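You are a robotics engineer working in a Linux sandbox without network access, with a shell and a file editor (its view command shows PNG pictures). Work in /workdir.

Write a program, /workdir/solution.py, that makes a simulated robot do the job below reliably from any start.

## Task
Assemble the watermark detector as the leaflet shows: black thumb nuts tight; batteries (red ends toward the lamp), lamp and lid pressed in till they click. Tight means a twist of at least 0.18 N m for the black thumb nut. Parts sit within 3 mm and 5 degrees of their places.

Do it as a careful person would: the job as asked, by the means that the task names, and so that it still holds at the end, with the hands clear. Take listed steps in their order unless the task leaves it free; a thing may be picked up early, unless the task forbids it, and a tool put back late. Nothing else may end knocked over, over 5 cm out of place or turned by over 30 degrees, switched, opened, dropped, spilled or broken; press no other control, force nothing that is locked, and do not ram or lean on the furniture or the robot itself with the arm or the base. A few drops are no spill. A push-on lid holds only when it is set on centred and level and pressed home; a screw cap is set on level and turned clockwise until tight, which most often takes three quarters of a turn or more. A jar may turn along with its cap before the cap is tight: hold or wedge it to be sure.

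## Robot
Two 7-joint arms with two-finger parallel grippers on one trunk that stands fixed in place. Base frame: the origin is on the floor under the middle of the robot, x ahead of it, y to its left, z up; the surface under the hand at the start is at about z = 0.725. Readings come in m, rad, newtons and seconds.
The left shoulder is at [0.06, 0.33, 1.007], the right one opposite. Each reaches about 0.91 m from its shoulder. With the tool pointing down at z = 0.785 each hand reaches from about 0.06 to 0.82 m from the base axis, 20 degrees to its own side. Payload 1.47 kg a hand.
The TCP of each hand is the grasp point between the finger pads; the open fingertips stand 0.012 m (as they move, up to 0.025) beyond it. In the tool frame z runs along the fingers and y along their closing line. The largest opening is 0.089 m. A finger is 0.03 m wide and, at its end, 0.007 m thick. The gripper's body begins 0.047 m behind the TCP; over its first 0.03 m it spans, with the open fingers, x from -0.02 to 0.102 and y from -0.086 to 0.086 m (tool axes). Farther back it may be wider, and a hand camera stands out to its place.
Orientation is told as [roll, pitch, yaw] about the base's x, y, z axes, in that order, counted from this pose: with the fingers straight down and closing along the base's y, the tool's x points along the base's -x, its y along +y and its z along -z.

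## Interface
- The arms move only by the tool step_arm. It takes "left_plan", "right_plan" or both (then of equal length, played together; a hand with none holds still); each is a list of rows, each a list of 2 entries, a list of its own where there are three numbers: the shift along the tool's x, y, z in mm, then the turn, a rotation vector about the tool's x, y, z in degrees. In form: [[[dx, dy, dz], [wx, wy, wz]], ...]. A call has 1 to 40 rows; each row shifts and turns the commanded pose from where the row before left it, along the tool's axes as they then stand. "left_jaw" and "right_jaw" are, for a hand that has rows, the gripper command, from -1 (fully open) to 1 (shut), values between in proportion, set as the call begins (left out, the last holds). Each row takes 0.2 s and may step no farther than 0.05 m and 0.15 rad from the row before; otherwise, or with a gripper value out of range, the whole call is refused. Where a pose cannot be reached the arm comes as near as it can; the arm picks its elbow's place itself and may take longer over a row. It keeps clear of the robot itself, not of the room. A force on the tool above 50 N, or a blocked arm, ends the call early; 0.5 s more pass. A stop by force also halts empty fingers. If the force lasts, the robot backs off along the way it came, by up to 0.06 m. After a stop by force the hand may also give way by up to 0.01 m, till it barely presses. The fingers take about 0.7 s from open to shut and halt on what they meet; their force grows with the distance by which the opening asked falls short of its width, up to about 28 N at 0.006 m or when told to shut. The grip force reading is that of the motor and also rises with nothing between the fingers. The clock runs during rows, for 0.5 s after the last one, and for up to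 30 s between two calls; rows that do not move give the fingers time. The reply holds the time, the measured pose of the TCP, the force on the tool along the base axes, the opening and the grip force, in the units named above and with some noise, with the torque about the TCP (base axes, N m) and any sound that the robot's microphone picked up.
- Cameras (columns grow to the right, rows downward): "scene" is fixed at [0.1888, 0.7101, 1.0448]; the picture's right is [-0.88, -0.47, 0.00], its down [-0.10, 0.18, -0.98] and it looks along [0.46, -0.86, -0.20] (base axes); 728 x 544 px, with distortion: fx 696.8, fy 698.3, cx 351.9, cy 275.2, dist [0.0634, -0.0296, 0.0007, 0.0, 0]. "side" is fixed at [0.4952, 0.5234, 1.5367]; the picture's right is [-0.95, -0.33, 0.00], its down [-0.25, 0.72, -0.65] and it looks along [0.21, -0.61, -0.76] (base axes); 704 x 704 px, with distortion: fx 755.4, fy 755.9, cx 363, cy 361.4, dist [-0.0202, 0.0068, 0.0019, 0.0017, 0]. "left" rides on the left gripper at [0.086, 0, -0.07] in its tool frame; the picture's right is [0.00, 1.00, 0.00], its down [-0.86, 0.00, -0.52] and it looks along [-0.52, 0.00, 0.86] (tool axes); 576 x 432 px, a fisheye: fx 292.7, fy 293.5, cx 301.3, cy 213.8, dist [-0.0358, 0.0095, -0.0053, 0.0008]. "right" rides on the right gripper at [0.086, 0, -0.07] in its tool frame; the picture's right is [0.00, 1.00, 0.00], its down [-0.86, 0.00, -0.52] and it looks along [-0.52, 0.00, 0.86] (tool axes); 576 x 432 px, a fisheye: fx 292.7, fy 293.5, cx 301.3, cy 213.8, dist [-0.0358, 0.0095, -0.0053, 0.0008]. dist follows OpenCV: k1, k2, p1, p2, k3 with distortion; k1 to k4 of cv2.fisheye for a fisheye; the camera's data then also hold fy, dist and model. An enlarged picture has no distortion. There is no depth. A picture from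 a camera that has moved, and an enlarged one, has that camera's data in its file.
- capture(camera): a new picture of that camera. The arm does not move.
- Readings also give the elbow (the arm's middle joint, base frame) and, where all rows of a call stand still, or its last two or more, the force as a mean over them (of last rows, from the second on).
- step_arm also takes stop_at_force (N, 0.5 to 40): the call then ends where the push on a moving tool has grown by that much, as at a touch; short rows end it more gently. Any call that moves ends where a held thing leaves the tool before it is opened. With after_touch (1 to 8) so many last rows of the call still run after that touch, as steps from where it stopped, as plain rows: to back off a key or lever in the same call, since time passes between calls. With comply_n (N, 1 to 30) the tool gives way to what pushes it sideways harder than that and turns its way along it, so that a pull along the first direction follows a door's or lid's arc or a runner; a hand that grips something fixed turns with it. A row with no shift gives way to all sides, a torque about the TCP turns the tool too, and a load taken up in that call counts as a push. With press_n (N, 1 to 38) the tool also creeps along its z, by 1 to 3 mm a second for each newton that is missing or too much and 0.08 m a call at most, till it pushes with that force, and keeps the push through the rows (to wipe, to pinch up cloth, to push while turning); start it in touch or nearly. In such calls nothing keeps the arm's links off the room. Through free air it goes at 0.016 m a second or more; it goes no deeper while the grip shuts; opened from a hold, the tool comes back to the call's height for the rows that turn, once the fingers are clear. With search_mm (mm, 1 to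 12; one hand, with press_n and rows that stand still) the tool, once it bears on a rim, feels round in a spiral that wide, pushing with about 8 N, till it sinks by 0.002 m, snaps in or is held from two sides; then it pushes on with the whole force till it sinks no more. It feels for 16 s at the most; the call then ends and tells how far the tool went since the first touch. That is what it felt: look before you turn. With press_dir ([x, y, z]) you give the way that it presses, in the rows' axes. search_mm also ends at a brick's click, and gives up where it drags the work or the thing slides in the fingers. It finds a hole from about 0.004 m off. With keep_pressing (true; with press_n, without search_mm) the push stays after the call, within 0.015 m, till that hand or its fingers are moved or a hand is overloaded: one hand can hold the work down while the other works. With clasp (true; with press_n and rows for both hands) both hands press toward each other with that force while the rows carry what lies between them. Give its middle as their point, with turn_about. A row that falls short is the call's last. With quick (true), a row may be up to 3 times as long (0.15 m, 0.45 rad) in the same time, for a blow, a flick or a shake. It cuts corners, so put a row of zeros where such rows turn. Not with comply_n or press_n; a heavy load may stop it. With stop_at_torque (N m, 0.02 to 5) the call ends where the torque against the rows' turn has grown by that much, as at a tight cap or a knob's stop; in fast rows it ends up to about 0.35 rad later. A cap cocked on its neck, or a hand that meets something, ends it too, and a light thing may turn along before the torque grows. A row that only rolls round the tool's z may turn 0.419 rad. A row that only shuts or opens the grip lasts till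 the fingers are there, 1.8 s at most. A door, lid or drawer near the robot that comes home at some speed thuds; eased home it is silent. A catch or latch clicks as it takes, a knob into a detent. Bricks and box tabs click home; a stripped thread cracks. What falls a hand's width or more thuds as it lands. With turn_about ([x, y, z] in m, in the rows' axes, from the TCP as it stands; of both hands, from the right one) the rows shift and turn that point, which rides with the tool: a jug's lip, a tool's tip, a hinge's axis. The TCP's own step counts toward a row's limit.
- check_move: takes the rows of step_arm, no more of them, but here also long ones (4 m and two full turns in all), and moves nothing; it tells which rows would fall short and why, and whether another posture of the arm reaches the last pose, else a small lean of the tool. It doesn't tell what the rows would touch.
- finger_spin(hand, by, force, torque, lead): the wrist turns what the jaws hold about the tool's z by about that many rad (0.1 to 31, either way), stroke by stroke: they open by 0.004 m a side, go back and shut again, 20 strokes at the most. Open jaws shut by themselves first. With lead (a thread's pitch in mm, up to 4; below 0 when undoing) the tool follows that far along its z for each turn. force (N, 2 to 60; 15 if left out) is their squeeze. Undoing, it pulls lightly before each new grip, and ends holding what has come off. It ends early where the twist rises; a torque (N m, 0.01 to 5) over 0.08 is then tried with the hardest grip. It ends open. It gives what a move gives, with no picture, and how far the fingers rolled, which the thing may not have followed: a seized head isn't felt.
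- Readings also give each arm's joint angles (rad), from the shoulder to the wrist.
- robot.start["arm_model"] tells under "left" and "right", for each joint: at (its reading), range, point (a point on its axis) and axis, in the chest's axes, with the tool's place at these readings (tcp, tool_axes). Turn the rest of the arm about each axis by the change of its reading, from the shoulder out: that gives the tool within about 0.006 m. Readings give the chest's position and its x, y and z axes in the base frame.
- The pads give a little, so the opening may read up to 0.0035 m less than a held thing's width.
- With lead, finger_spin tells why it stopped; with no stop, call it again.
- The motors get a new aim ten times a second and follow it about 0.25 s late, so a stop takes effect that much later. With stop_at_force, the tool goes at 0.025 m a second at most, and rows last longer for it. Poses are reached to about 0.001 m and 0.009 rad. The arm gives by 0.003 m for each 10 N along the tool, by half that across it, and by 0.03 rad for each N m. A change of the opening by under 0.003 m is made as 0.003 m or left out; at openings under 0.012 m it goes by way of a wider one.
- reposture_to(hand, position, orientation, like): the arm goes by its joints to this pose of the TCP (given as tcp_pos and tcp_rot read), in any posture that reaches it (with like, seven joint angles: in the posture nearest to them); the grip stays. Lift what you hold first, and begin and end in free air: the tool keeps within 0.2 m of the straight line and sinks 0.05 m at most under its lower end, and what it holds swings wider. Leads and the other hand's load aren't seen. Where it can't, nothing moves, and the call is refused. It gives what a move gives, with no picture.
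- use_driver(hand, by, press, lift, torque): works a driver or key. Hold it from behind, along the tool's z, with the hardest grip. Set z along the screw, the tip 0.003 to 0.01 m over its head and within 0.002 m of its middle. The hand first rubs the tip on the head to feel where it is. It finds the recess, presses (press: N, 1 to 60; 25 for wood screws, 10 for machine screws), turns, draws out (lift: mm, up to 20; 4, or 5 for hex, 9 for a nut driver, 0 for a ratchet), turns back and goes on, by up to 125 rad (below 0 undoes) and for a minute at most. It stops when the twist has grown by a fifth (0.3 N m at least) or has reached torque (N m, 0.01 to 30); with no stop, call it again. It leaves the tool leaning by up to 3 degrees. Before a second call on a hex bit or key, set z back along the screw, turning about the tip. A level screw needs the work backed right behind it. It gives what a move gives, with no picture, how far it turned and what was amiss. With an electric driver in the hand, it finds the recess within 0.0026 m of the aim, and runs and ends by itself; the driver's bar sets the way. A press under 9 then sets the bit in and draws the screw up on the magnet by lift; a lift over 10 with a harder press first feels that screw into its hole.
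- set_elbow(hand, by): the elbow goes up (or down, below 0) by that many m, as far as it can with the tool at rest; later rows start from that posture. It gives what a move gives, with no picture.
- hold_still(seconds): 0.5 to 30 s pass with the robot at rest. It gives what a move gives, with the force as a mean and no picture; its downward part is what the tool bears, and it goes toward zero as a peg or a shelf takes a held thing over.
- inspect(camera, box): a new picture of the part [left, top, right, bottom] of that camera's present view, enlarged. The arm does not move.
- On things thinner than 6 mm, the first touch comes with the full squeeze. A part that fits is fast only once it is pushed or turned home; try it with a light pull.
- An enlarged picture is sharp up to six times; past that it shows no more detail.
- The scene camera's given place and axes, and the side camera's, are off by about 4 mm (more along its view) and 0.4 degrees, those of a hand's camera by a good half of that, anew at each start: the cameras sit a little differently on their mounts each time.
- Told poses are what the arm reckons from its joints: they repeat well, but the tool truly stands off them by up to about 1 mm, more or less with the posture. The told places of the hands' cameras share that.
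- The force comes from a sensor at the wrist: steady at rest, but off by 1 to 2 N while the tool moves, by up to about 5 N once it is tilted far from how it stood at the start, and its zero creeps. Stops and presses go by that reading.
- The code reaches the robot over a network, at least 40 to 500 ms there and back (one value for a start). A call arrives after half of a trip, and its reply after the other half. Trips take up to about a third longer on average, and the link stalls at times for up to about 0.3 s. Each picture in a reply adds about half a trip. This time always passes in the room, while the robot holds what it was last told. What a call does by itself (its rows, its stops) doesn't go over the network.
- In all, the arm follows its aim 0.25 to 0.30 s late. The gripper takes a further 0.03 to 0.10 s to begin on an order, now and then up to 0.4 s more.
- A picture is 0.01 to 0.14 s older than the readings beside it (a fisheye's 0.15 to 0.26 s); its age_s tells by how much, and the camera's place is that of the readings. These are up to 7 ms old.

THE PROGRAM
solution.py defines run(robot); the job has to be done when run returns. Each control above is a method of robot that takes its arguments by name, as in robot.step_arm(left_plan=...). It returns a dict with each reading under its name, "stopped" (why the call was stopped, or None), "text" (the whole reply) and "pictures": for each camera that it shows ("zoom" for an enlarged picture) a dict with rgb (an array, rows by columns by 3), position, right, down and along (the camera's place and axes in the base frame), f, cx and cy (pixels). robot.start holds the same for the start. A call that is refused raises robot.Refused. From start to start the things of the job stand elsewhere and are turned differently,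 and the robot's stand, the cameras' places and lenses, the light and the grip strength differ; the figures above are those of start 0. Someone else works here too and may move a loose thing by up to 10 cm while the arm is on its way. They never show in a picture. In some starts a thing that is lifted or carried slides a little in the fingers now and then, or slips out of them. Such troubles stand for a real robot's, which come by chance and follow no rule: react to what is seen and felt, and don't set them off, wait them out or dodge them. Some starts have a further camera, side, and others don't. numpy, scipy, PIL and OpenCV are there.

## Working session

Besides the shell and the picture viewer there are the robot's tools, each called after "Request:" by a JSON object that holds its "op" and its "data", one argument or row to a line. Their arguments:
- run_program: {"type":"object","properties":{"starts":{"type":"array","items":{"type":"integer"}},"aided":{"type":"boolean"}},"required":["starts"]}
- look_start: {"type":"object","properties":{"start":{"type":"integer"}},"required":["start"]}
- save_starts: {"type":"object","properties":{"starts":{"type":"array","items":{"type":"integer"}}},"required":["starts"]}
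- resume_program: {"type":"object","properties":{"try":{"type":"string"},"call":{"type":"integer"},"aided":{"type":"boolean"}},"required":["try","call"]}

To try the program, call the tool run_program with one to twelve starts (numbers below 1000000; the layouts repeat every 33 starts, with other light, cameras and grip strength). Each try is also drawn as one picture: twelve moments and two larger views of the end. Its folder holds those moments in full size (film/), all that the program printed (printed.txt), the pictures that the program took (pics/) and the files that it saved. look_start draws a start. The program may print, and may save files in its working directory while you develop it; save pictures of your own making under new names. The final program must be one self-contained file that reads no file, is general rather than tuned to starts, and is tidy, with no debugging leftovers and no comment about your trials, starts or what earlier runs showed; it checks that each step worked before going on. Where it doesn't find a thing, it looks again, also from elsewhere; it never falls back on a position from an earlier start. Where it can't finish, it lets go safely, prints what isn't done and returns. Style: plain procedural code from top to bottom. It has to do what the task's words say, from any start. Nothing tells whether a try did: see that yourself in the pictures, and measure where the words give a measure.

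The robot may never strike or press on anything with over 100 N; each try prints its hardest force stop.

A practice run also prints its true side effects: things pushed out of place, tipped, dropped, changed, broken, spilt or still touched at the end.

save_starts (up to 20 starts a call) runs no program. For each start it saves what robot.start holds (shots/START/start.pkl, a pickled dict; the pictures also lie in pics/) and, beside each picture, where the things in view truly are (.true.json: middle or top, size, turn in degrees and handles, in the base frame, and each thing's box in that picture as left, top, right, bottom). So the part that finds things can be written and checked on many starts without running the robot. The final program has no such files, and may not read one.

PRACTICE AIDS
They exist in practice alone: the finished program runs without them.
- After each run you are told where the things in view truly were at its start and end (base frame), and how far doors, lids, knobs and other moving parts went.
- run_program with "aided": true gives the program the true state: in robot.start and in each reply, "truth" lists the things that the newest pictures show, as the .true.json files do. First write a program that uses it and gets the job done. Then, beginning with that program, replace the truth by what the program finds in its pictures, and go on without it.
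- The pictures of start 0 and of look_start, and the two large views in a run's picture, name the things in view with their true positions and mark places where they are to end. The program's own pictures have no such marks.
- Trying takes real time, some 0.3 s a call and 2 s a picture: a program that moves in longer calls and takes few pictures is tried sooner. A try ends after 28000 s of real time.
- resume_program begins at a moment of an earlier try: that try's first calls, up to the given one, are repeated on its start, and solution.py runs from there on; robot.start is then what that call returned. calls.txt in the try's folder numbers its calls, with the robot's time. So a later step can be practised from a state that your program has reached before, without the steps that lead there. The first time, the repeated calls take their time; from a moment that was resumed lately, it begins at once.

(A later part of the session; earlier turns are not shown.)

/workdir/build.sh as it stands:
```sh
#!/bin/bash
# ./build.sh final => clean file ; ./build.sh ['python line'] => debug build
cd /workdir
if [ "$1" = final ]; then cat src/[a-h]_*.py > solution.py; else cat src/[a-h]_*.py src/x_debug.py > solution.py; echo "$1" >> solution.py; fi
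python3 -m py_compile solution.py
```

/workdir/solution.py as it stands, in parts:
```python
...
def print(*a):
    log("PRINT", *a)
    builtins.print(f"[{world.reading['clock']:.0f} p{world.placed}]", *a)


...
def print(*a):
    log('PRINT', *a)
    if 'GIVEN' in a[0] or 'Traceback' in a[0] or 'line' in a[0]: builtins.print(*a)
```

```bash
cd /workdir; grep -n -i "shov" runs/045_start9/log.txt | head; grep -n "Trouble\|TROUBLE" runs/045_start9/log.txt | cut -c1-200 | head -50; cat src/x_debug.py | head -120
```

```text
170:[546 #262]   SHOVE black thumb nut [ 504.64 -175.    731.5 ] ('right', np.float64(1.96), array([ 495.77, -142.25,  750.26]), array([ 10.97, -40.54,   0.  ]))
56:[122 #69] PRINT Trouble: DROP stamp plate 7/21
78:[213 #116] PRINT Trouble: DROP clear acrylic block 4/23
100:[300 #162] PRINT Trouble: DROP blue clamp frame 6/21
124:[386 #203] PRINT Trouble: DROP black thumb nut 9/22
139:[453 #227] PRINT Trouble: the black thumb nut lies otherwise than it seemed
144:[472 #233] PRINT Trouble: the black thumb nut lies otherwise than it seemed
149:[482 #238] PRINT Trouble: the black thumb nut lies otherwise than it seemed
154:[500 #244] PRINT Trouble: the black thumb nut lies otherwise than it seemed
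159:[519 #250] PRINT Trouble: the black thumb nut lies otherwise than it seemed
163:[525 #253] PRINT Trouble: the black thumb nut can't be gripped as it seems to lie
193:[706 #325] PRINT Trouble: DROP green filter slide 3/15
227:[881 #386] PRINT Trouble: DROP orange lamp plug 6/32
259:[1019 #442] PRINT Trouble: DROP battery 7/23
285:[1119 #487] PRINT Trouble: DROP battery 14/43
311:[1230 #538] PRINT Trouble: DROP grey battery lid 6/22


import pickle, time, traceback, builtins
np.set_printoptions(precision=2, suppress=True, linewidth=250)
SHOWN, LOGF, RESUME, STOP_AT, TROUBLES, LAST = [0], open("log.txt", "w"), None, None, [], {}


def log(*a):
    builtins.print(f"[{world.reading['clock']:.0f} #{world.robot.n}]", *[np.round(x, 4) if isinstance(x, float) else x for x in a], file=LOGF, flush=True)


def print(*a):
    log("PRINT", *a)
    builtins.print(f"[{world.reading['clock']:.0f} p{world.placed}]", *a)


def six(T):
    return untwist(T) * np.repeat([1000, 57.3], 3)


def show(name, view, items, score, others=()):
    im = (255 * (view.rgb[..., ::-1] / 255) ** 0.7).astype(np.uint8).copy()
    for th, T in items:
        seen = outline(th, T, view, [o for o in others if o[0] is not th.solids or norm(o[1] - T) > 1e-6] + [view.hand])
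        if seen.count < 3:
            continue
        _, _, off, found, px = find_edges(view, seen, 0.6 * MM)
        for a, o, f in zip(pixels(view, seen.place), off, found):
            cv2.circle(im, (int(a[0] * 16), int(a[1] * 16)), 16, (0, 255, 0) if f and abs(o) < max(.35 * MM, .8 * px) else (0, 0, 255), -1, cv2.LINE_AA, 4)
    SHOWN[0] += 1
    name = f"v{SHOWN[0]:03d}_{name}"
    cv2.putText(im, name, (4, 14), 0, 0.5, (0, 255, 255))
    cv2.imwrite(name + ".jpg", im)
    lens = dict(view.lens); lens["rgb"] = cv2.imencode(".png", lens["rgb"])[1]
    pickle.dump(dict(pic=lens, tool=view.tool, gap=2 * (view.hand[0][2].centre[1] * -1 - 0.0035), mount=inv(view.told) @ view.camera, tint=view.table,
                     items=[(th.name, T) for th, T in items], base=world.base, placed=world.placed), open(name + ".pkl", "wb"))
    return name


class Counting:
    def __init__(self, robot, n=0):
        self.r, self.n, self.start, self.Refused = robot, n, robot.start, robot.Refused

    def __getattr__(self, name):
        def call(**kw):
            self.n += 1
            return getattr(self.r, name)(**kw)
        return call


ALL = {t.name: t for t in (BASE, STAMP, BLOCK, FRAME, NUT, FILTER, LAMP, BATTERY, LID)}


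def freeze(x):
    if isinstance(x, Solid):
        return ("solid", tuple(x))
    if isinstance(x, SimpleNamespace):
        return ("thing", x.name) if hasattr(x, "edges") else ("ns", freeze(vars(x)))
    if isinstance(x, dict):
        return {k: freeze(v) for k, v in x.items()}
    if isinstance(x, list):
        return [freeze(v) for v in x]
    if isinstance(x, tuple):
        return ("tuple", [freeze(v) for v in x])
    return x


def thaw(x):
    if isinstance(x, dict):
        return {k: thaw(v) for k, v in x.items()}
    if isinstance(x, list):
        return [thaw(v) for v in x]
    if isinstance(x, tuple):
        k, v = x
        return Solid(*v) if k == "solid" else ALL[v] if k == "thing" else SimpleNamespace(**thaw(v)) if k == "ns" else tuple(thaw(v))
    return x



def checkpoint(name, **extra):
    d = {k: v for k, v in vars(world).items() if k not in ("robot", "seatings")}
    pickle.dump(freeze(dict(world=d, extra=extra, n=world.robot.n)), open(f"cp_{name}.pk", "wb"))
    log("CHECKPOINT", name, "call", world.robot.n)


def restore(robot, path):
    d = thaw(pickle.load(open("/workdir/runs/" + path, "rb")))
    world.fastened, world.handled, world.dismissed = set(), set(), []
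    vars(world).update(d["world"])
    world.tries, world.failed = [], []
    world.robot, world.seatings = Counting(robot, d["n"]), {}
    return SimpleNamespace(**d["extra"])


def state(hand):
    r = world.reading
    return f"tcp {np.array(r[hand + '_tcp_pos']) * 1000} F {r[hand + '_contact_force']} T {r[hand + '_torque']} gap {r[hand + '_finger_gap']} gf {r[hand + '_gripper_force']} j7 {last_joint(hand):.2f}"


def hook(name, before=None, after=None):
    f = globals()[name]

    def wrapped(*a, **k):
        if before:
            before(*a, **k)
        try:
            r = f(*a, **k)
        except Trouble:
            if after and name in ("sight", "measure", "seat_height", "fit_base", "calibrate"):
                after("FAILED", *a, **k)
            raise
        if after:
            after(r, *a, **k)
        return r
    globals()[name] = wrapped


def a_look(view, *a):
    LAST["view"], LAST["fits"], LAST["base"] = view, [], None
    if len(a) == 1:
```

```bash
cd /workdir; sed 's/np.float64//g; s/array//g; s/  */ /g' runs/045_start9/log.txt | cut -c1-260 | sed -n 122,180p
```

```text
[378 #199] closed tcp [ 519.6 -186.1 753.2] F [0.4, 0.1, -0.3] T [-0.01, 0.06, -0.02] gap 0.0255 gf 27.9 j7 0.04
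[384 #202] play right 2 {} tcp [ 562.4 -101.7 875.1] F [0.4, -0.2, -0.1] T [0.02, 0.07, -0.01] gap 0.0395 gf 0.0 j7 -0.60 ['heard: thud']
[386 #203] PRINT Trouble: DROP black thumb nut 9/22
[390 #206] STEP 3 black thumb nut
[394 #208] wide v063_wide
[394 #208] calibrated right ['right'] [-3.02 -2. 1.09 0.05 0.23 0.16]
[403 #212] fathom ['v064_fathom', 'v065_fathom'] black thumb nut [ 524.8 -131.8] score 1.0 (([ 521.66, -133.15, 731.5 ]), 'up', ([ 0., 0., -1.]), 'heading', 0)
[403 #212] FOUND black thumb nut [ 521.66 -133.15 731.5 ] 0
[403 #212] way ('right', (45.41), 'w', 26, 'grip', ([ -0. , 13.76, -21.92, 46.73, 46.73, -80.93]), 'part', ([ 521.66, -133.15, 731.5 ]), 'goal', (([ 505., -195.]), 0))
[403 #212] calibrated right ['right'] [-3.02 -2. 1.09 0.05 0.23 0.16]
[420 #215] sight v066_sight black thumb nut [1. 1. 1. 0.83] at [ 521.58 -132.65 731.53] -0 base None
[427 #219] closed tcp [ 521.8 -146.3 753.1] F [1.1, -0.1, 0.2] T [0.0, 0.09, 0.12] gap 0.026 gf 28.5 j7 -2.65
[439 #222] play right 12 {'stop_at_force': 4} tcp [ 505.3 -173.5 754.3] F [0.1, 0.0, 0.1] T [-0.01, 0.05, -0.04] gap 0.026 gf 27.9 j7 -0.68 ['stopped in row 10 (right hand): the force on the tool changed by as much as was asked; the commanded pose now ']
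[439 #222] lowered True (0.035, 4, 0.003) tcp [ 505.3 -173.5 754.3] F [0.1, 0.0, 0.1] T [-0.01, 0.05, -0.04] gap 0.026 gf 27.9 j7 -0.68 
[442 #224] way ('right', (8.94), 'w', 26, 'grip', ([ 0. , 16.76, 21.92, 90.74, -90.74, 52.39]), 'part', ([ 505.34, -195.02, 738. ]), 'goal', (([485., -45.]), 180))
[442 #224] calibrated right ['right'] [-3.02 -2. 1.09 0.05 0.23 0.16]
[453 #227] sight FAILED v067_sight black thumb nut [0.08 0.37 0.36 0.23 0.38 0.4 0.32 0.37 0.29 0.29 0.21 0.05 0.2 0.33] at [ 507.97 -189.58 737.42] -126 base None
[453 #227] PRINT Trouble: the black thumb nut lies otherwise than it seemed
[459 #230] STEP 3 black thumb nut
[459 #230] way ('right', (8.94), 'w', 26, 'grip', ([ 0. , 16.76, 21.92, 90.74, -90.74, 52.39]), 'part', ([ 507.75, -190.7 , 738. ]), 'goal', (([485., -45.]), 180))
[459 #230] calibrated right ['right'] [-3.02 -2. 1.09 0.05 0.23 0.16]
[472 #233] sight FAILED v068_sight black thumb nut [0.05 0.24 0.15 0.19 0.24 0.19 0.34 0.34 0.43 0.32 0.34 0.08 0.07 0.37] at [ 500.08 -172.28 736.79] -118 base None
[472 #233] PRINT Trouble: the black thumb nut lies otherwise than it seemed
[478 #236] STEP 3 black thumb nut
[478 #236] way ('right', (9.02), 'w', 26, 'grip', ([ 0. , 16.76, 21.92, 90.74, -90.74, 52.39]), 'part', ([ 499.03, -171.72, 737.99]), 'goal', (([485., -45.]), 180))
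[478 #236] calibrated right ['right'] [-3.02 -2. 1.09 0.05 0.23 0.16]
[482 #238] sight FAILED v069_sight black thumb nut [0.28 0.27 0.3 0.27 0.3 0.27 0.39 0.31 0.32 0.35 0.32 0.33 0.31 0.31] at [ 498.33 -170.87 736.31] 35 base None
[482 #238] PRINT Trouble: the black thumb nut lies otherwise than it seemed
[488 #241] STEP 3 black thumb nut
[488 #241] way ('right', (8.94), 'w', 26, 'grip', ([ 0. , 16.76, 21.92, 90.74, -90.74, 52.39]), 'part', ([ 495.31, -170.09, 737.97]), 'goal', (([485., -45.]), 180))
[488 #241] calibrated right ['right'] [-3.02 -2. 1.09 0.05 0.23 0.16]
[500 #244] sight FAILED v070_sight black thumb nut [0.04 0.33 0.31 0.3 0.33 0.27 0.23 0.28 0.25 0.37 0.27 0.06 0.07 0.34] at [ 513.19 -183.59 737.9 ] -100 base None
[500 #244] PRINT Trouble: the black thumb nut lies otherwise than it seemed
[506 #247] STEP 3 black thumb nut
[506 #247] way ('right', (9.05), 'w', 26, 'grip', ([ 0. , 16.76, 21.92, 90.74, -90.74, 52.39]), 'part', ([ 513.3 , -183.63, 737.96]), 'goal', (([485., -45.]), 180))
[506 #247] calibrated right ['right'] [-3.02 -2. 1.09 0.05 0.23 0.16]
[519 #250] sight FAILED v071_sight black thumb nut [0.06 0.44 0.34 0.43 0.18 0.28 0.37 0.36 0.37 0.37 0.37 0.07 0.05 0.35] at [ 496.52 -173.77 737.51] 55 base None
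[519 #250] PRINT Trouble: the black thumb nut lies otherwise than it seemed
[525 #253] STEP 3 black thumb nut
[525 #253] way ('right', (8.94), 'w', 26, 'grip', ([ 0. , 16.76, 21.92, 90.74, -90.74, 52.39]), 'part', ([ 495.27, -173.67, 737.97]), 'goal', (([485., -45.]), 180))
[525 #253] calibrated right ['right'] [-3.02 -2. 1.09 0.05 0.23 0.16]
[525 #253] PRINT Trouble: the black thumb nut can't be gripped as it seems to lie
[530 #256] STEP 3 black thumb nut
[536 #258] wide v072_wide
[536 #258] calibrated right ['right'] [-3.02 -2. 1.09 0.05 0.23 0.16]
[546 #262] fathom ['v073_fathom', 'v074_fathom'] black thumb nut [ 505. -173.67] score 0.9839 (([ 504.64, -175. , 731.5 ]), 'up', ([-0., 0., 1.]), 'heading', 0)
[546 #262] FOUND black thumb nut [ 504.64 -175. 731.5 ] 0
[546 #262] way ('right', (0.0), 'w', 26, 'grip', ([ 0. , 0. , 21.35, 178.47, 23.5 , 0. ]), 'part', ([ 504.64, -175. , 731.5 ]), 'goal', None)
[546 #262] SHOVE black thumb nut [ 504.64 -175. 731.5 ] ('right', (1.96), ([ 495.77, -142.25, 750.26]), ([ 10.97, -40.54, 0. ]))
[546 #262] calibrated right ['right'] [-3.02 -2. 1.09 0.05 0.23 0.16]
[563 #264] play right 18 {'stop_at_force': 4} tcp [ 496. -142. 749.3] F [0.5, 0.2, 0.6] T [-0.02, 0.06, -0.01] gap 0.0 gf 22.4 j7 0.10 ['stopped in row 19 (right hand): the force on the tool changed by as much as was asked; the commanded pose now ']
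[563 #264] lowered True (0.053, 4, 0.003) tcp [ 496. -142. 749.3] F [0.5, 0.2, 0.6] T [-0.02, 0.06, -0.01] gap 0.0 gf 22.4 j7 0.10 
[573 #270] wide v075_wide
[597 #278] calibrated right ['right'] [-2.72 -2. 0.89 0.08 0.18 0.13]
[607 #282] fathom ['v076_fathom', 'v077_fathom'] black thumb nut [ 575.12 -397.77] score 0.9435 (([ 575.89, -400.32, 731.5 ]), 'up', ([0., 0., 1.]), 'heading', -61)
[607 #282] FOUND black thumb nut [ 575.89 -400.32 731.5 ] -61
[607 #282] way ('right', (0.0), 'w', 26, 'grip', ([ 0. , 0. , 21.35, 166.31, -68.89, 0. ]), 'part', ([ 575.89, -400.32, 731.5 ]), 'goal', None)
[607 #282] calibrated right ['right'] [-2.72 -2. 0.89 0.08 0.18 0.13]
[616 #284] sight v078_sight black thumb nut [0.95 0.94 0.94 0.57] at [ 575.65 -399.94 731.48] -61 base None
```

```bash
cd /workdir; sed 's/np.float64//g; s/array//g; s/  */ /g' runs/045_start9/log.txt | cut -c1-200 | grep -n "FOUND\|nut" | head -60 | cut -c1-180; ls runs/045_start9 | head -30
```

```text
3:[10 #4] FOUND detector base [700.68 -98.23 725. ] 90
13:[10 #14] recognise v012_rec black thumb nut [0.9] at [ 521.46 -186.74 730.98] -0 base None
14:[10 #14] FOUND black thumb nut [ 521.46 -186.74 731.5 ] 0
16:[10 #15] FOUND green filter slide [743.35 119.7 756. ] 104
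18:[10 #16] FOUND orange lamp plug [671.31 90.38 741. ] -81
21:[10 #18] FOUND grey battery lid [593.76 189.97 734.5 ] 175
33:[22 #30] FOUND battery [835.72 161.79 736. ] -58
35:[22 #31] FOUND battery [879.31 189.44 736. ] -58
38:[38 #35] FOUND stamp plate [ 561.57 -260.63 729. ] 111
40:[38 #36] FOUND clear acrylic block [ 487.69 -288.33 735. ] 85
42:[38 #37] FOUND blue clamp frame [ 714.21 -285. 740. ] 82
61:[139 #78] FOUND stamp plate [ 571.81 -203.05 729. ] 115
83:[230 #125] FOUND clear acrylic block [ 517.24 -292.44 735. ] 76
105:[317 #171] FOUND blue clamp frame [ 704.27 -258.05 738.47] 86
117:[368 #193] STEP 3 black thumb nut
121:[372 #195] sight v062_sight black thumb nut [0.98 0.95] at [ 519.62 -186.18 731.47] -0 base None
124:[386 #203] PRINT Trouble: DROP black thumb nut 9/22
125:[390 #206] STEP 3 black thumb nut
128:[403 #212] fathom ['v064_fathom', 'v065_fathom'] black thumb nut [ 524.8 -131.8] score 1.0 (([ 521.66, -133.15, 731.5 ]), 'up', ([ 0., 0., -1.]), 'heading', 0)
129:[403 #212] FOUND black thumb nut [ 521.66 -133.15 731.5 ] 0
132:[420 #215] sight v066_sight black thumb nut [1. 1. 1. 0.83] at [ 521.58 -132.65 731.53] -0 base None
138:[453 #227] sight FAILED v067_sight black thumb nut [0.08 0.37 0.36 0.23 0.38 0.4 0.32 0.37 0.29 0.29 0.21 0.05 0.2 0.33] at [ 507.97 -189.58 737.42] -126 base None
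139:[453 #227] PRINT Trouble: the black thumb nut lies otherwise than it seemed
140:[459 #230] STEP 3 black thumb nut
143:[472 #233] sight FAILED v068_sight black thumb nut [0.05 0.24 0.15 0.19 0.24 0.19 0.34 0.34 0.43 0.32 0.34 0.08 0.07 0.37] at [ 500.08 -172.28 736.79] -118 base None
144:[472 #233] PRINT Trouble: the black thumb nut lies otherwise than it seemed
145:[478 #236] STEP 3 black thumb nut
148:[482 #238] sight FAILED v069_sight black thumb nut [0.28 0.27 0.3 0.27 0.3 0.27 0.39 0.31 0.32 0.35 0.32 0.33 0.31 0.31] at [ 498.33 -170.87 736.31] 35 base None
149:[482 #238] PRINT Trouble: the black thumb nut lies otherwise than it seemed
150:[488 #241] STEP 3 black thumb nut
153:[500 #244] sight FAILED v070_sight black thumb nut [0.04 0.33 0.31 0.3 0.33 0.27 0.23 0.28 0.25 0.37 0.27 0.06 0.07 0.34] at [ 513.19 -183.59 737.9 ] -100 base None
154:[500 #244] PRINT Trouble: the black thumb nut lies otherwise than it seemed
155:[506 #247] STEP 3 black thumb nut
158:[519 #250] sight FAILED v071_sight black thumb nut [0.06 0.44 0.34 0.43 0.18 0.28 0.37 0.36 0.37 0.37 0.37 0.07 0.05 0.35] at [ 496.52 -173.77 737.51] 55 base None
159:[519 #250] PRINT Trouble: the black thumb nut lies otherwise than it seemed
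160:[525 #253] STEP 3 black thumb nut
163:[525 #253] PRINT Trouble: the black thumb nut can't be gripped as it seems to lie
164:[530 #256] STEP 3 black thumb nut
167:[546 #262] fathom ['v073_fathom', 'v074_fathom'] black thumb nut [ 505. -173.67] score 0.9839 (([ 504.64, -175. , 731.5 ]), 'up', ([-0., 0., 1.]), 'heading', 0)
168:[546 #262] FOUND black thumb nut [ 504.64 -175. 731.5 ] 0
170:[546 #262] SHOVE black thumb nut [ 504.64 -175. 731.5 ] ('right', (1.96), ([ 495.77, -142.25, 750.26]), ([ 10.97, -40.54, 0. ]))
176:[607 #282] fathom ['v076_fathom', 'v077_fathom'] black thumb nut [ 575.12 -397.77] score 0.9435 (([ 575.89, -400.32, 731.5 ]), 'up', ([0., 0., 1.]), 'heading', -61)
177:[607 #282] FOUND black thumb nut [ 575.89 -400.32 731.5 ] -61
180:[616 #284] sight v078_sight black thumb nut [0.95 0.94 0.94 0.57] at [ 575.65 -399.94 731.48] -61 base None
182:[635 #292] measure v079_measure black thumb nut [0.98 0.97 0.97 0.98 0.07] at [619.83 10.91 826.23] 165 base 0.97 held [-0.42 -0.04 0.11 -0.1 0.09 0. ] base [599.89 -58.73 725.
183:[637 #294] measure v080_measure black thumb nut [0.99 0.99 0.99 0.99 0.15] at [619.07 11.97 806.6 ] 165 base 0.96 held [-0.11 0.08 0.11 -0.2 0.08 0. ] base [600.08 -58.52 724.9
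184:[639 #296] measure v081_measure black thumb nut [0.99 0.97 0.97 0.97 0.06] at [619.35 11.16 798.89] 165 base 0.95 held [-0.35 -0.07 0.06 -0.29 -0.03 0. ] base [599.89 -58.68 72
207:[810 #352] FOUND green filter slide [741.53 117.9 756.19] 104
232:[899 #395] FOUND orange lamp plug [665.13 79.04 741. ] -111
264:[1036 #451] FOUND battery [ 527.89 -151.22 732. ] 163
290:[1136 #496] FOUND battery [797.83 84.95 732. ] -114
316:[1247 #547] FOUND grey battery lid [609.69 133.86 734.5 ] 170
calls.txt
cp_0.pk
cp_1.pk
cp_2.pk
cp_3.pk
cp_4.pk
cp_5.pk
cp_6.pk
cp_7.pk
cp_8.pk
film
film.png
log.txt
pics
printed.txt
solution.py
v001_wide.jpg
v001_wide.pkl
v002_rec.jpg
v002_rec.pkl
v003_rec.jpg
v003_rec.pkl
v004_rec.jpg
v004_rec.pkl
v005_rec.jpg
v005_rec.pkl
v006_rec.jpg
v006_rec.pkl
v007_rec.jpg
v007_rec.pkl
```

```bash
cd /workdir; sed 's/np.float64//g; s/array//g; s/  */ /g' runs/045_start9/log.txt | cut -c1-200 | sed -n 1,56p; cat drop.py
```

```text
[10 #3] wide v001_wide
[10 #4] recognise v002_rec detector base [0.94] at [700.68 -98.23 721.57] 90 base 0.97
[10 #4] FOUND detector base [700.68 -98.23 725. ] 90
[10 #5] recognise v003_rec stamp plate [0.25 0.25 0.25 0.28 0.28 0.15] at [578.96 191.46 729.18] 175 base None
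[10 #6] recognise v004_rec stamp plate [0.18 0.17] at [665.43 -15.85 729.55] 1 base None
[10 #7] recognise v005_rec stamp plate [0. 0.] at [609. -92. 729.] 5 base None
[10 #8] recognise v006_rec stamp plate [0.2 0.2] at [726.1 300.07 729.01] 0 base None
[10 #9] recognise v007_rec clear acrylic block [0. 0.] at [601.5 -82. 735. ] 17 base None
[10 #10] recognise v008_rec clear acrylic block [0.01 0.02] at [ 561.66 -197.39 735.01] 22 base None
[10 #11] recognise v009_rec clear acrylic block [0.02] at [603.71 189.7 734.61] 175 base None
[10 #12] recognise v010_rec clear acrylic block [0. 0.] at [508. 54.5 735. ] 35 base None
[10 #13] recognise v011_rec blue clamp frame [0.01 0.02] at [582.17 191.1 729.58] 85 base None
[10 #14] recognise v012_rec black thumb nut [0.9] at [ 521.46 -186.74 730.98] -0 base None
[10 #14] FOUND black thumb nut [ 521.46 -186.74 731.5 ] 0
[10 #15] recognise v013_rec green filter slide [0.83 0.83] at [751.23 117.45 746.39] 105 base None
[10 #15] FOUND green filter slide [743.35 119.7 756. ] 104
[10 #16] recognise v014_rec orange lamp plug [0.88 0.45 0.45 0.45 0.45 0.45] at [671.31 90.38 738.73] -81 base None
[10 #16] FOUND orange lamp plug [671.31 90.38 741. ] -81
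[10 #17] recognise v015_rec battery [0.04 0.03 0.05 0.03] at [679.39 299.81 732. ] -90 base None
[10 #18] recognise v016_rec grey battery lid [1.] at [593.76 189.97 730.86] 175 base None
[10 #18] FOUND grey battery lid [593.76 189.97 734.5 ] 175
[22 #20] wide v017_wide
[22 #21] recognise v018_rec stamp plate [0.24 0.23 0.24 0.22 0.28 0.22 0.17 0.24 0.22 0.23] at [881.54 58.13 728.65] 173 base None
[22 #22] recognise v019_rec stamp plate [0.19 0.14] at [ 736.97 -185.97 728.92] 0 base None
[22 #23] recognise v020_rec stamp plate [0.27 0.27 0.27 0.27 0.27 0.16] at [ 668.65 -186.96 728.44] 0 base None
[22 #24] recognise v021_rec stamp plate [0.1 0.19] at [671.64 -12.7 729.36] 90 base None
[22 #25] recognise v022_rec clear acrylic block [0.02] at [583.1 189.99 734.99] 175 base None
[22 #26] recognise v023_rec clear acrylic block [0.02 0.01] at [756.55 -62.59 735.09] 84 base None
[22 #27] recognise v024_rec clear acrylic block [0. 0.] at [610.5 -93. 735. ] 105 base None
[22 #28] recognise v025_rec clear acrylic block [0.04 0.03] at [699.5 249.68 735. ] 90 base None
[22 #29] recognise v026_rec blue clamp frame [0.02 0.01 0.02 0.01] at [853.38 174.53 739.77] 123 base None
[22 #30] recognise v027_rec battery [0.81 0.84] at [837.08 161.89 731.69] -58 base None
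[22 #30] FOUND battery [835.72 161.79 736. ] -58
[22 #31] recognise v028_rec battery [0.78 0.82] at [881.09 189.74 731.7 ] -58 base None
[22 #31] FOUND battery [879.31 189.44 736. ] -58
[38 #34] wide v029_wide
[38 #35] recognise v030_rec stamp plate [0.9] at [ 561.57 -260.63 728.55] 111 base None
[38 #35] FOUND stamp plate [ 561.57 -260.63 729. ] 111
[38 #36] recognise v031_rec clear acrylic block [0.91] at [ 487.69 -288.33 734.68] 85 base None
[38 #36] FOUND clear acrylic block [ 487.69 -288.33 735. ] 85
[38 #37] recognise v032_rec blue clamp frame [0.94 0.83] at [ 714.21 -285. 739.03] 82 base None
[38 #37] FOUND blue clamp frame [ 714.21 -285. 740. ] 82
[42 #39] wide v033_wide
[42 #39] way ('right', (0.24), 'w', 55, 'grip', ([ 36.33, 0. , 51.97, 0. , 165.01, 0. ]), 'part', None, 'goal', (([600.68, -58.23]), 105))
[69 #47] calibrated right ['right'] [-3.02 -2. 1.09 0.05 0.23 0.16]
[86 #53] closed tcp [698.3 -58.3 777.1] F [-1.6, -0.2, 1.0] T [-0.16, -0.21, -0.18] gap 0.0549 gf 28.2 j7 1.68
[100 #58] slid [599.87 -58.23 724.82 105.11] 0.95 v034_slid
[100 #58] way None
[100 #58] STEP 0 stamp plate
[100 #58] CHECKPOINT 0 call 58
[100 #58] way ('right', (0.56), 'w', 40, 'grip', ([ 0. , 0. , 21.39, 127.29, -127.29, 0. ]), 'part', ([ 561.57, -260.63, 729. ]), 'goal', None)
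[100 #58] calibrated right ['right'] [-3.02 -2. 1.09 0.05 0.23 0.16]
[107 #60] sight v035_sight stamp plate [0.93 0.93] at [ 564.1 -258.37 729.07] 111 base None
[115 #65] closed tcp [ 563.6 -258.8 750.7] F [-0.4, 0.2, 0.1] T [-0.02, -0.02, -0.02] gap 0.04 gf 27.9 j7 -0.24
[120 #68] play right 2 {} tcp [ 571.1 -163.5 874.7] F [-0.1, -0.1, 0.0] T [0.01, -0.02, -0.01] gap 0.0541 gf 0.1 j7 -0.03 ['heard: thud']
[122 #69] PRINT Trouble: DROP stamp plate 7/21
ATTEMPTS = 9
run_down = tighten = lambda *a: None
real_insert, DROPPED = insert, []


def insert(number, way):
    if DROPPED.count(STEPS[number]) >= TIMES:
        return real_insert(number, way)
    DROPPED.append(STEPS[number])
    rng = np.random.default_rng(int(world.reading["clock"] * 1000))
    hand = way.hand
    path = route(hand, shifted(world.base @ way.seat @ inv(way.held), UP * (STEPS[number].rim + 30) * MM))
    k = int(rng.uniform(*SPAN) * len(path))
    play(hand, path[:k] or path[:1])
    play(hand, path[k:k + 2], min(way.width + 14 * MM, WIDE_OPEN), settle=2)
    play(hand, [], 0.0, settle=1)
    raise Trouble(f"DROP {way.part.thing.name} {k}/{len(path)}")


def run(robot):
    try:
        STEPS[:] = [STEPS[k] for k in KEEP[int(robot.start["left_tcp_pos"][0] * 10000) % len(KEEP)]]
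        begin(Counting(robot))
        persist(prepare)
        while world.placed < len(STEPS):
            n = world.placed
            if not persist(carry_out, n):
                print("GIVEN UP", STEPS[n].thing.name)
                checkpoint(f"fail{n}")
                persist(recover)
                if world.placed == n:
                    gone = [p for p in world.loose if p.thing is STEPS[n].thing][:1]
                    world.stands += [(p.thing.solids, p.pose) for p in gone]
                    world.loose = [p for p in world.loose if not any(p is g for g in gone)]
                    STEPS.pop(n)
                    world.seatings = {}
                world.tries = []
        persist(clear_hands)
    except Exception:
        print(traceback.format_exc()[-900:])
```

```bash
cd /workdir; ./build.sh final; wc -l solution.py; awk 'length>120{print FILENAME": "FNR": "length}' solution.py; python3 -m pyflakes solution.py 2>&1 | head; python3 - <<'E'
import ast,re,collections
src=open('/workdir/solution.py').read()
t=ast.parse(src)
names=collections.Counter(n.id for n in ast.walk(t) if isinstance(n,ast.Name) and isinstance(n.ctx,ast.Load))
top=[]
for n in t.body:
    if isinstance(n,(ast.FunctionDef,ast.ClassDef)): top.append(n.name)
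    elif isinstance(n,ast.Assign):
        for x in n.targets:
            top+= [y.id for y in ast.walk(x) if isinstance(y,ast.Name)]
    elif isinstance(n,(ast.Import,ast.ImportFrom)):
        top+=[(a.asname or a.name) for a in n.names]
print("unused top:",[x for x in top if not names[x]])
print("dups:",[x for x,c in collections.Counter(top).items() if c>1])
for f in ast.walk(t):
    if isinstance(f,ast.FunctionDef):
        loads={n.id for n in ast.walk(f) if isinstance(n,ast.Name) and isinstance(n.ctx,ast.Load)}
        stores={n.id for n in ast.walk(f) if isinstance(n,ast.Name) and isinstance(n.ctx,ast.Store)}|{a.arg for a in f.args.args}
        u=[s for s in stores-loads if s!='_']
        if u: print(f.name,u)
print(re.findall(r'.*(?:open\(|pickle|truth|start \d|trial|debug).*',src))
E
```

```text
1994 solution.py
python3.13: No module named pyflakes
unused top: ['run']
dups: []
[]
```

```bash
cd /workdir; cat src/a_head.py src/d_motion.py
```

```text
"""Assembles the watermark detector in the order of its leaflet.

Everything is found with the two hand cameras, by fitting the outlines of simple solid models to the pictures.
Poses are 4 x 4 matrices in the robot's base frame, in metres; the models are written in millimetres.
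"""
from collections import namedtuple
from itertools import product
from types import SimpleNamespace

import cv2
import numpy as np
from numpy.linalg import inv, norm
from scipy.ndimage import (binary_erosion, binary_opening, distance_transform_edt, gaussian_filter1d, grey_closing,
                           label, maximum_filter, minimum_filter1d)
from scipy.optimize import least_squares
from scipy.spatial.transform import Rotation

MM = 1e-3
DEG = np.pi / 180
TABLE = 0.725
UP = np.array([0.0, 0.0, 1.0])
HANDS = ("left", "right")


class Trouble(Exception):
    """A step did not work out; the text says why."""


# ---------------------------------------------------------------- poses

def unit(v):
    return v / np.maximum(norm(v, axis=-1, keepdims=True), 1e-12)


def pose(position=(0, 0, 0), yaw=0.0, pitch=0.0, roll=0.0):
    T = np.eye(4)
    T[:3, :3] = Rotation.from_euler("xyz", [roll, pitch, yaw]).as_matrix()
    T[:3, 3] = position
    return T


def shifted(T, by):
    T = T.copy()
    T[:3, 3] += by
    return T


def twist(x):
    T = np.eye(4)
    T[:3, :3] = Rotation.from_rotvec(x[3:]).as_matrix()
    T[:3, 3] = x[:3]
    return T


def untwist(T):
    return np.r_[T[:3, 3], Rotation.from_matrix(T[:3, :3]).as_rotvec()]


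def apply(T, points):
    return np.asarray(points) @ T[:3, :3].T + T[:3, 3]


def wrap(angle):
    return (angle + np.pi) % (2 * np.pi) - np.pi


def heading(T):
    return np.arctan2(T[1, 0], T[0, 0])


def at_height(T, z):
    return shifted(T, UP * (z - T[2, 3]))


def levelled(T):
    """The pose turned the least way that sets one of its axes upright."""
    k = np.abs(T[2, :3]).argmax()
    level = T.copy()
    level[:3, :3] = Rotation.align_vectors([UP], [T[:3, k] * np.sign(T[2, k])])[0].as_matrix() @ T[:3, :3]
    return level


def dot(a, b):
    return (a * b).sum(-1, keepdims=True)


# ---------------------------------------------------------------- moving

world = SimpleNamespace()
FINGERS_DOWN = np.diag([-1.0, 1.0, -1.0, 1.0])
SHOULDER = {"left": np.array([0.06, 0.33, 1.007]), "right": np.array([0.06, -0.33, 1.007])}
UPPER_ARM, FOREARM, WRIST_OFFSET, WRIST_TO_TCP = 0.2977, 0.3512, 0.076, 0.247
WIDE_OPEN = 0.089
TRAVEL = TABLE + 0.15
STILL = [[0.0, 0.0, 0.0], [0.0, 0.0, 0.0]]
MAP_LOW, MAP_HIGH, MAP_STEP = np.array([0.25, -0.8]), np.array([1.1, 0.65]), 5 * MM
LEAFLET_TOP, LEAFLET_LEAN = TABLE + 0.28, 0.36
# Outer points of the hand with its fingers shut; the first three of each side go along as they open.
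HULL = np.array([(x, y * s, z) for s in (-1, 1) for x, y, z in (
    (-15, 11, 22), (15, 11, 22), (0, 46, -50), (0, 0, 25), (-27, 52, -47), (27, 52, -47), (112, 22, -62),
    (112, 22, -104), (70, 22, -62), (-56, 20, -80), (-48, 52, -140), (48, 52, -140))]) * MM
SPREAD = np.array([(0, s * (k < 3) / 2, 0) for s in (-1, 1) for k in range(12)])


def tool(hand):
    roll, pitch, yaw = world.reading[hand + "_tcp_rot"]
    return pose(world.reading[hand + "_tcp_pos"], yaw, pitch, roll) @ FINGERS_DOWN


def opening(hand):
    return world.reading[hand + "_finger_gap"]


def last_joint(hand):
    """The wrist's roll, counted the way that tightens a nut."""
    return world.reading[hand + "_joint angles"][6] * (1 if hand == "right" else -1)


def wrist(hand, position, z):
    """With the elbow up: the arm's stretch as a share of its length, the tool's x where the last joint is in the
    middle of its range, and how well that is defined. In line with the forearm, the wrist stays the right way up."""
    flange = position - WRIST_TO_TCP * z - SHOULDER[hand]
    forearm = unit(flange)
    for _ in range(3):
        ahead = forearm - dot(forearm, z) * z + 8 * np.maximum(dot(forearm, z) - 0.88, 0) * (UP - dot(UP, z) * z)
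        line = flange - WRIST_OFFSET * unit(ahead)
        length = norm(line, axis=-1, keepdims=True)
        bend = 0.22 + np.arccos(np.clip((length ** 2 + FOREARM ** 2 - UPPER_ARM ** 2) / (2 * length * FOREARM), -1, 1))
        forearm = unit(line) * np.cos(bend) - unit(UP - dot(UP, unit(line)) * unit(line)) * np.sin(bend)
    return length[..., 0] / (UPPER_ARM + FOREARM), unit(ahead), norm(ahead, axis=-1)


def roll_of(hand, T):
    ahead = wrist(hand, T[..., :3, 3], T[..., :3, 2])[1]
    return np.arctan2(-dot(ahead, T[..., :3, 1]), dot(ahead, T[..., :3, 0]))[..., 0]


def rolled(hand, position, z, roll):
    """The tool pose at this place, pointing along z, with the last joint rolled so far."""
    ahead = wrist(hand, np.array(position), z)[1]
    x = ahead * np.cos(roll) + np.cross(z, ahead) * np.sin(roll)
    T = np.eye(4)
    T[:3] = np.stack([x, np.cross(z, x), z, position], 1)
    return T


def leaflet_room(tools, gaps=WIDE_OPEN):
    """How far the hand stays in front of the leaflets at these tool poses and openings."""
    points = (HULL + np.multiply.outer(gaps, SPREAD)) @ tools[..., :3, :3].swapaxes(-1, -2) + tools[..., None, :3, 3]
    column = np.clip(((points[..., 1] - MAP_LOW[1]) / MAP_STEP).astype(int), 0, len(world.leaflets) - 1)
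    room = world.leaflets[column] + LEAFLET_LEAN * (points[..., 2] - TABLE) - points[..., 0]
    return np.maximum(room, points[..., 2] - LEAFLET_TOP).min(-1)


def crowding(room, fair, least=None):
    """What it costs to have so little room: steeply more below a fair amount, and infinite below the least."""
    cost = np.exp(-np.maximum(room - fair, 0) / (1.5 * fair)) + 8 * np.maximum(1 - room / fair, 0)
    return np.where(room > (least or fair), cost, np.inf)


def strain(hand, T):
    """What it costs the arm to hold these tool poses: 0 at ease, infinite out of reach."""
    stretch, ahead, defined = wrist(hand, T[..., :3, 3], T[..., :3, 2])
    roll = np.arccos(np.clip(dot(ahead, T[..., :3, 0])[..., 0], -1, 1))
    out = T[..., :3, 3] - WRIST_TO_TCP * T[..., :3, 2] - SHOULDER[hand]
    across = np.arctan2(-out[..., 1] * np.sign(SHOULDER[hand][1]), out[..., 0])
    cost = np.maximum(stretch - 0.93, 0) * 25 + np.maximum(roll - 2.4, 0) * 3 + np.maximum(across - 0.6, 0) * 3
    return np.where((stretch < 0.985) & (roll < 2.85) & (defined > 0.3) & (across < 0.9), cost, np.inf)


def straight(start, end, step, turn=0.1):
    """Poses at even steps from start to end."""
    by = untwist(inv(start) @ end)
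    count = int(max(norm(by[:3]) / step, norm(by[3:]) / turn)) + 1
    return [start @ twist(by * (i + 1) / count) for i in range(count)]


def swing(hand, start, end, step):
    """Poses from start to end that turn the way round which the last joint allows."""
    first, last = last_joint(hand) + wrap(roll_of(hand, start) - last_joint(hand)), roll_of(hand, end)
    tilt = norm(end[:3, 2] - start[:3, 2])
    count = int(max(norm(end[:3, 3] - start[:3, 3]) / step, abs(last - first) / 0.12, tilt / 0.08)) + 1
    path = []
    for share in np.arange(1, count + 1) / count:
        between = start + (end - start) * share
        T = rolled(hand, between[:3, 3], unit(between[:3, 2]), first + (last - first) * share)
        path += straight(path[-1] if path else start, T, 0.048, 0.145)
    return path


def play(hand, path, gap=None, settle=0, **options):
    """Runs the hand along the poses; gap is the opening asked of the fingers. Tells whether it was stopped."""
    poses = [world.aim[hand]] + list(path)
    steps = [untwist(inv(a) @ b) for a, b in zip(poses, poses[1:])]
    rows = [[(s[:3] / MM).tolist(), (s[3:] / DEG).tolist()] for s in steps] + [STILL] * settle
    if gap is not None:
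        options[hand + "_jaw"] = float(np.clip(1 - 2 * gap / WIDE_OPEN, -1, 1))
    for first in range(0, len(rows), 40):
        world.reading = world.robot.step_arm(**{hand + "_plan": rows[first:first + 40]}, **options)
        world.heard += [line for line in world.reading["text"].splitlines() if line.startswith("heard")]
        if world.reading["stopped"]:
            world.aim[hand] = tool(hand)
            return True
    world.aim[hand] = poses[-1]
    return False


def move(hand, target, step=0.03, **options):
    return play(hand, straight(world.aim[hand], target, step), **options)


def glide(hand, path, gap=None):
    """Runs through free air, where nothing should stop the hand, and comes to rest."""
    if play(hand, path, gap, settle=2):
        raise Trouble(f"the {hand} hand was stopped on its way ({world.reading['stopped']})")
    if norm(world.aim[hand][:3, 3] - tool(hand)[:3, 3]) > 2 * MM:
        world.aim[hand] = tool(hand)


def rise(hand, height, gap=None):
    glide(hand, straight(world.aim[hand], shifted(world.aim[hand], UP * height), 0.012), gap)


def route(hand, target):
    """Up, across and down to the target; drawn back toward the robot where a leaflet is in the way."""
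    start, step = world.aim[hand], 0.025 if world.held else 0.04
    near = untwist(inv(start) @ target)
    if norm(near[:2]) < 0.015 and norm(near[3:]) < 0.2:
        return straight(start, target, step / 2)
    first, last = (at_height(T, max(T[2, 3], TRAVEL)) for T in (start, target))
    for back in (0, 0.06, 0.12, 0.2):
        a, b = (shifted(T, (-np.clip(T[0, 3] - 0.5, 0, back), 0, 0)) for T in (first, last))
        across = swing(hand, a, b, step)
        if leaflet_room(np.array(across)).min() > 15 * MM:
            break
    if back:
        across = straight(first, a, step) + across + straight(b, last, step)
    return straight(start, first, step) + across + straight(last, target, step / 2)


def wound_up(hand):
    """The shoulder's first and third joints may turn against each other till one is at its end."""
    return np.abs(world.reading[hand + "_joint angles"])[[0, 2]].max() > 2.6


def unwind(hand):
    place = SHOULDER[hand] * [1, 0.85, 1] + [0.46, 0, 0]
    glide(hand, route(hand, rolled(hand, place, -UP, np.clip(last_joint(hand), -2, 2))))
    for ahead in (0.05, 0.1, 0.0):
        try:
            world.reading = world.robot.set_elbow(hand=hand, by=0.2)
            like = np.array(world.reading[hand + "_joint angles"]) * [0, 0, 0, 1, 0, 1, 1]
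            world.reading = world.robot.reposture_to(hand=hand, position=(place + [ahead, 0, 0]).tolist(),
                                                     orientation=world.reading[hand + "_tcp_rot"], like=like.tolist())
            break
        except world.robot.Refused as refusal:
            print(f"The {hand} arm did not change its posture: {refusal}")
    world.aim[hand] = tool(hand)


def travel(hand, target, gap=None):
    for last in (False, False, True):
        glide(hand, route(hand, target), gap)
        off = untwist(inv(tool(hand)) @ target)
        if wound_up(hand) and not last:
            unwind(hand)
        elif norm(off[:3]) < 4 * MM and norm(off[3:]) < 3 * DEG:
            return
        world.aim[hand] = tool(hand)
    raise Trouble(f"the {hand} hand did not get where it was sent")


def park(hand):
    place = np.array([0.36, 0.44 * np.sign(SHOULDER[hand][1]), TABLE + 0.27])
    if norm(world.aim[hand][:3, 3] - place) > 0.02:
        glide(hand, route(hand, rolled(hand, place, -UP, np.clip(last_joint(hand), -2, 2))))


def use(hand):
    park("right" if hand == "left" else "left")
    world.active = hand


def home_in(hand, target, within=0.3 * MM, tries=6):
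    """The joints stick and slip by about a millimetre: nudges the aim till the measured pose is on target."""
    for _ in range(tries):
        now = tool(hand)
        shift = target[:3, 3] - now[:3, 3]
        turn = Rotation.from_matrix(target[:3, :3] @ now[:3, :3].T).as_rotvec()
        if norm(shift[:2]) < within and abs(shift[2]) < 0.7 * MM and norm(turn) < 0.4 * DEG:
            return
        aim = shifted(world.aim[hand], shift * (1.0 if norm(shift) > 1.5 * MM else 0.7))
        aim[:3, :3] = Rotation.from_rotvec(0.8 * turn).as_matrix() @ aim[:3, :3]
        if move(hand, aim, 0.005, settle=1, stop_at_force=12):
            return


def lower(hand, by, force=5, step=0.002):
    """Goes straight down till it meets something; tells whether it did."""
    return move(hand, shifted(world.aim[hand], -UP * by), step, stop_at_force=force, settle=1)


def look(hand, point=None, radius=None):
    """A view from the hand's camera: all of it, or enlarged round the point."""
    if point is None:
        picture = world.robot.capture(camera=hand)["pictures"][hand]
    else:
        camera = tool(hand) @ world.camera_in_tool[hand] @ world.mount[hand]
        lens = world.lens[hand]
        height, width = lens["rgb"].shape[:2]
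        middle = pixels(SimpleNamespace(lens=lens, camera=camera), point)
        half = int(np.clip(lens["f"] * np.arctan2(radius, norm(point - camera[:3, 3])), 48, 170))
        u, v = (int(np.clip(m, half, size - half)) for m, size in zip(middle, (width, height)))
        picture = world.robot.inspect(camera=hand, box=[u - half, v - half, u + half, v + half])["pictures"]["zoom"]
    return make_view(picture, tool(hand), opening(hand), world.mount[hand], world.tint[hand])


def viewpoint(hand, point, distance, roll, tilt):
    """The tool pose, tilted away from the shoulder, from which the camera looks straight at the point."""
    z = unit((point - SHOULDER[hand]) * [1, 1, 0]) * np.sin(tilt) - UP * np.cos(tilt)
    T = rolled(hand, point - 0.1 * z, z, roll)
    return shifted(T, point - apply(T @ world.camera_in_tool[hand], UP * distance))


def viewpoints(hand, point, distance):
    """The poses from which the hand can look at the point, in the order of their roll."""
    for tilt in np.array([0, 12, 24]) * DEG:
        poses = np.array([viewpoint(hand, point, distance, roll, tilt) for roll in np.arange(-2.6, 2.61, 0.2)])
        poses = poses[(strain(hand, poses) < 1.2) & (leaflet_room(poses) > 0.02) & (poses[:, 2, 3] > TABLE + 0.11)]
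        if len(poses) > 14:
            break
    return poses
```

```bash
cd /workdir; cp solution.py final_candidate.py; rm -rf src_ctx12; cp -r src src_ctx12; ./build.sh; tail -5 solution.py
```

```text
        pass
    except Exception:
        print(traceback.format_exc()[-900:])
    log("real seconds", time.time() - t0)
```

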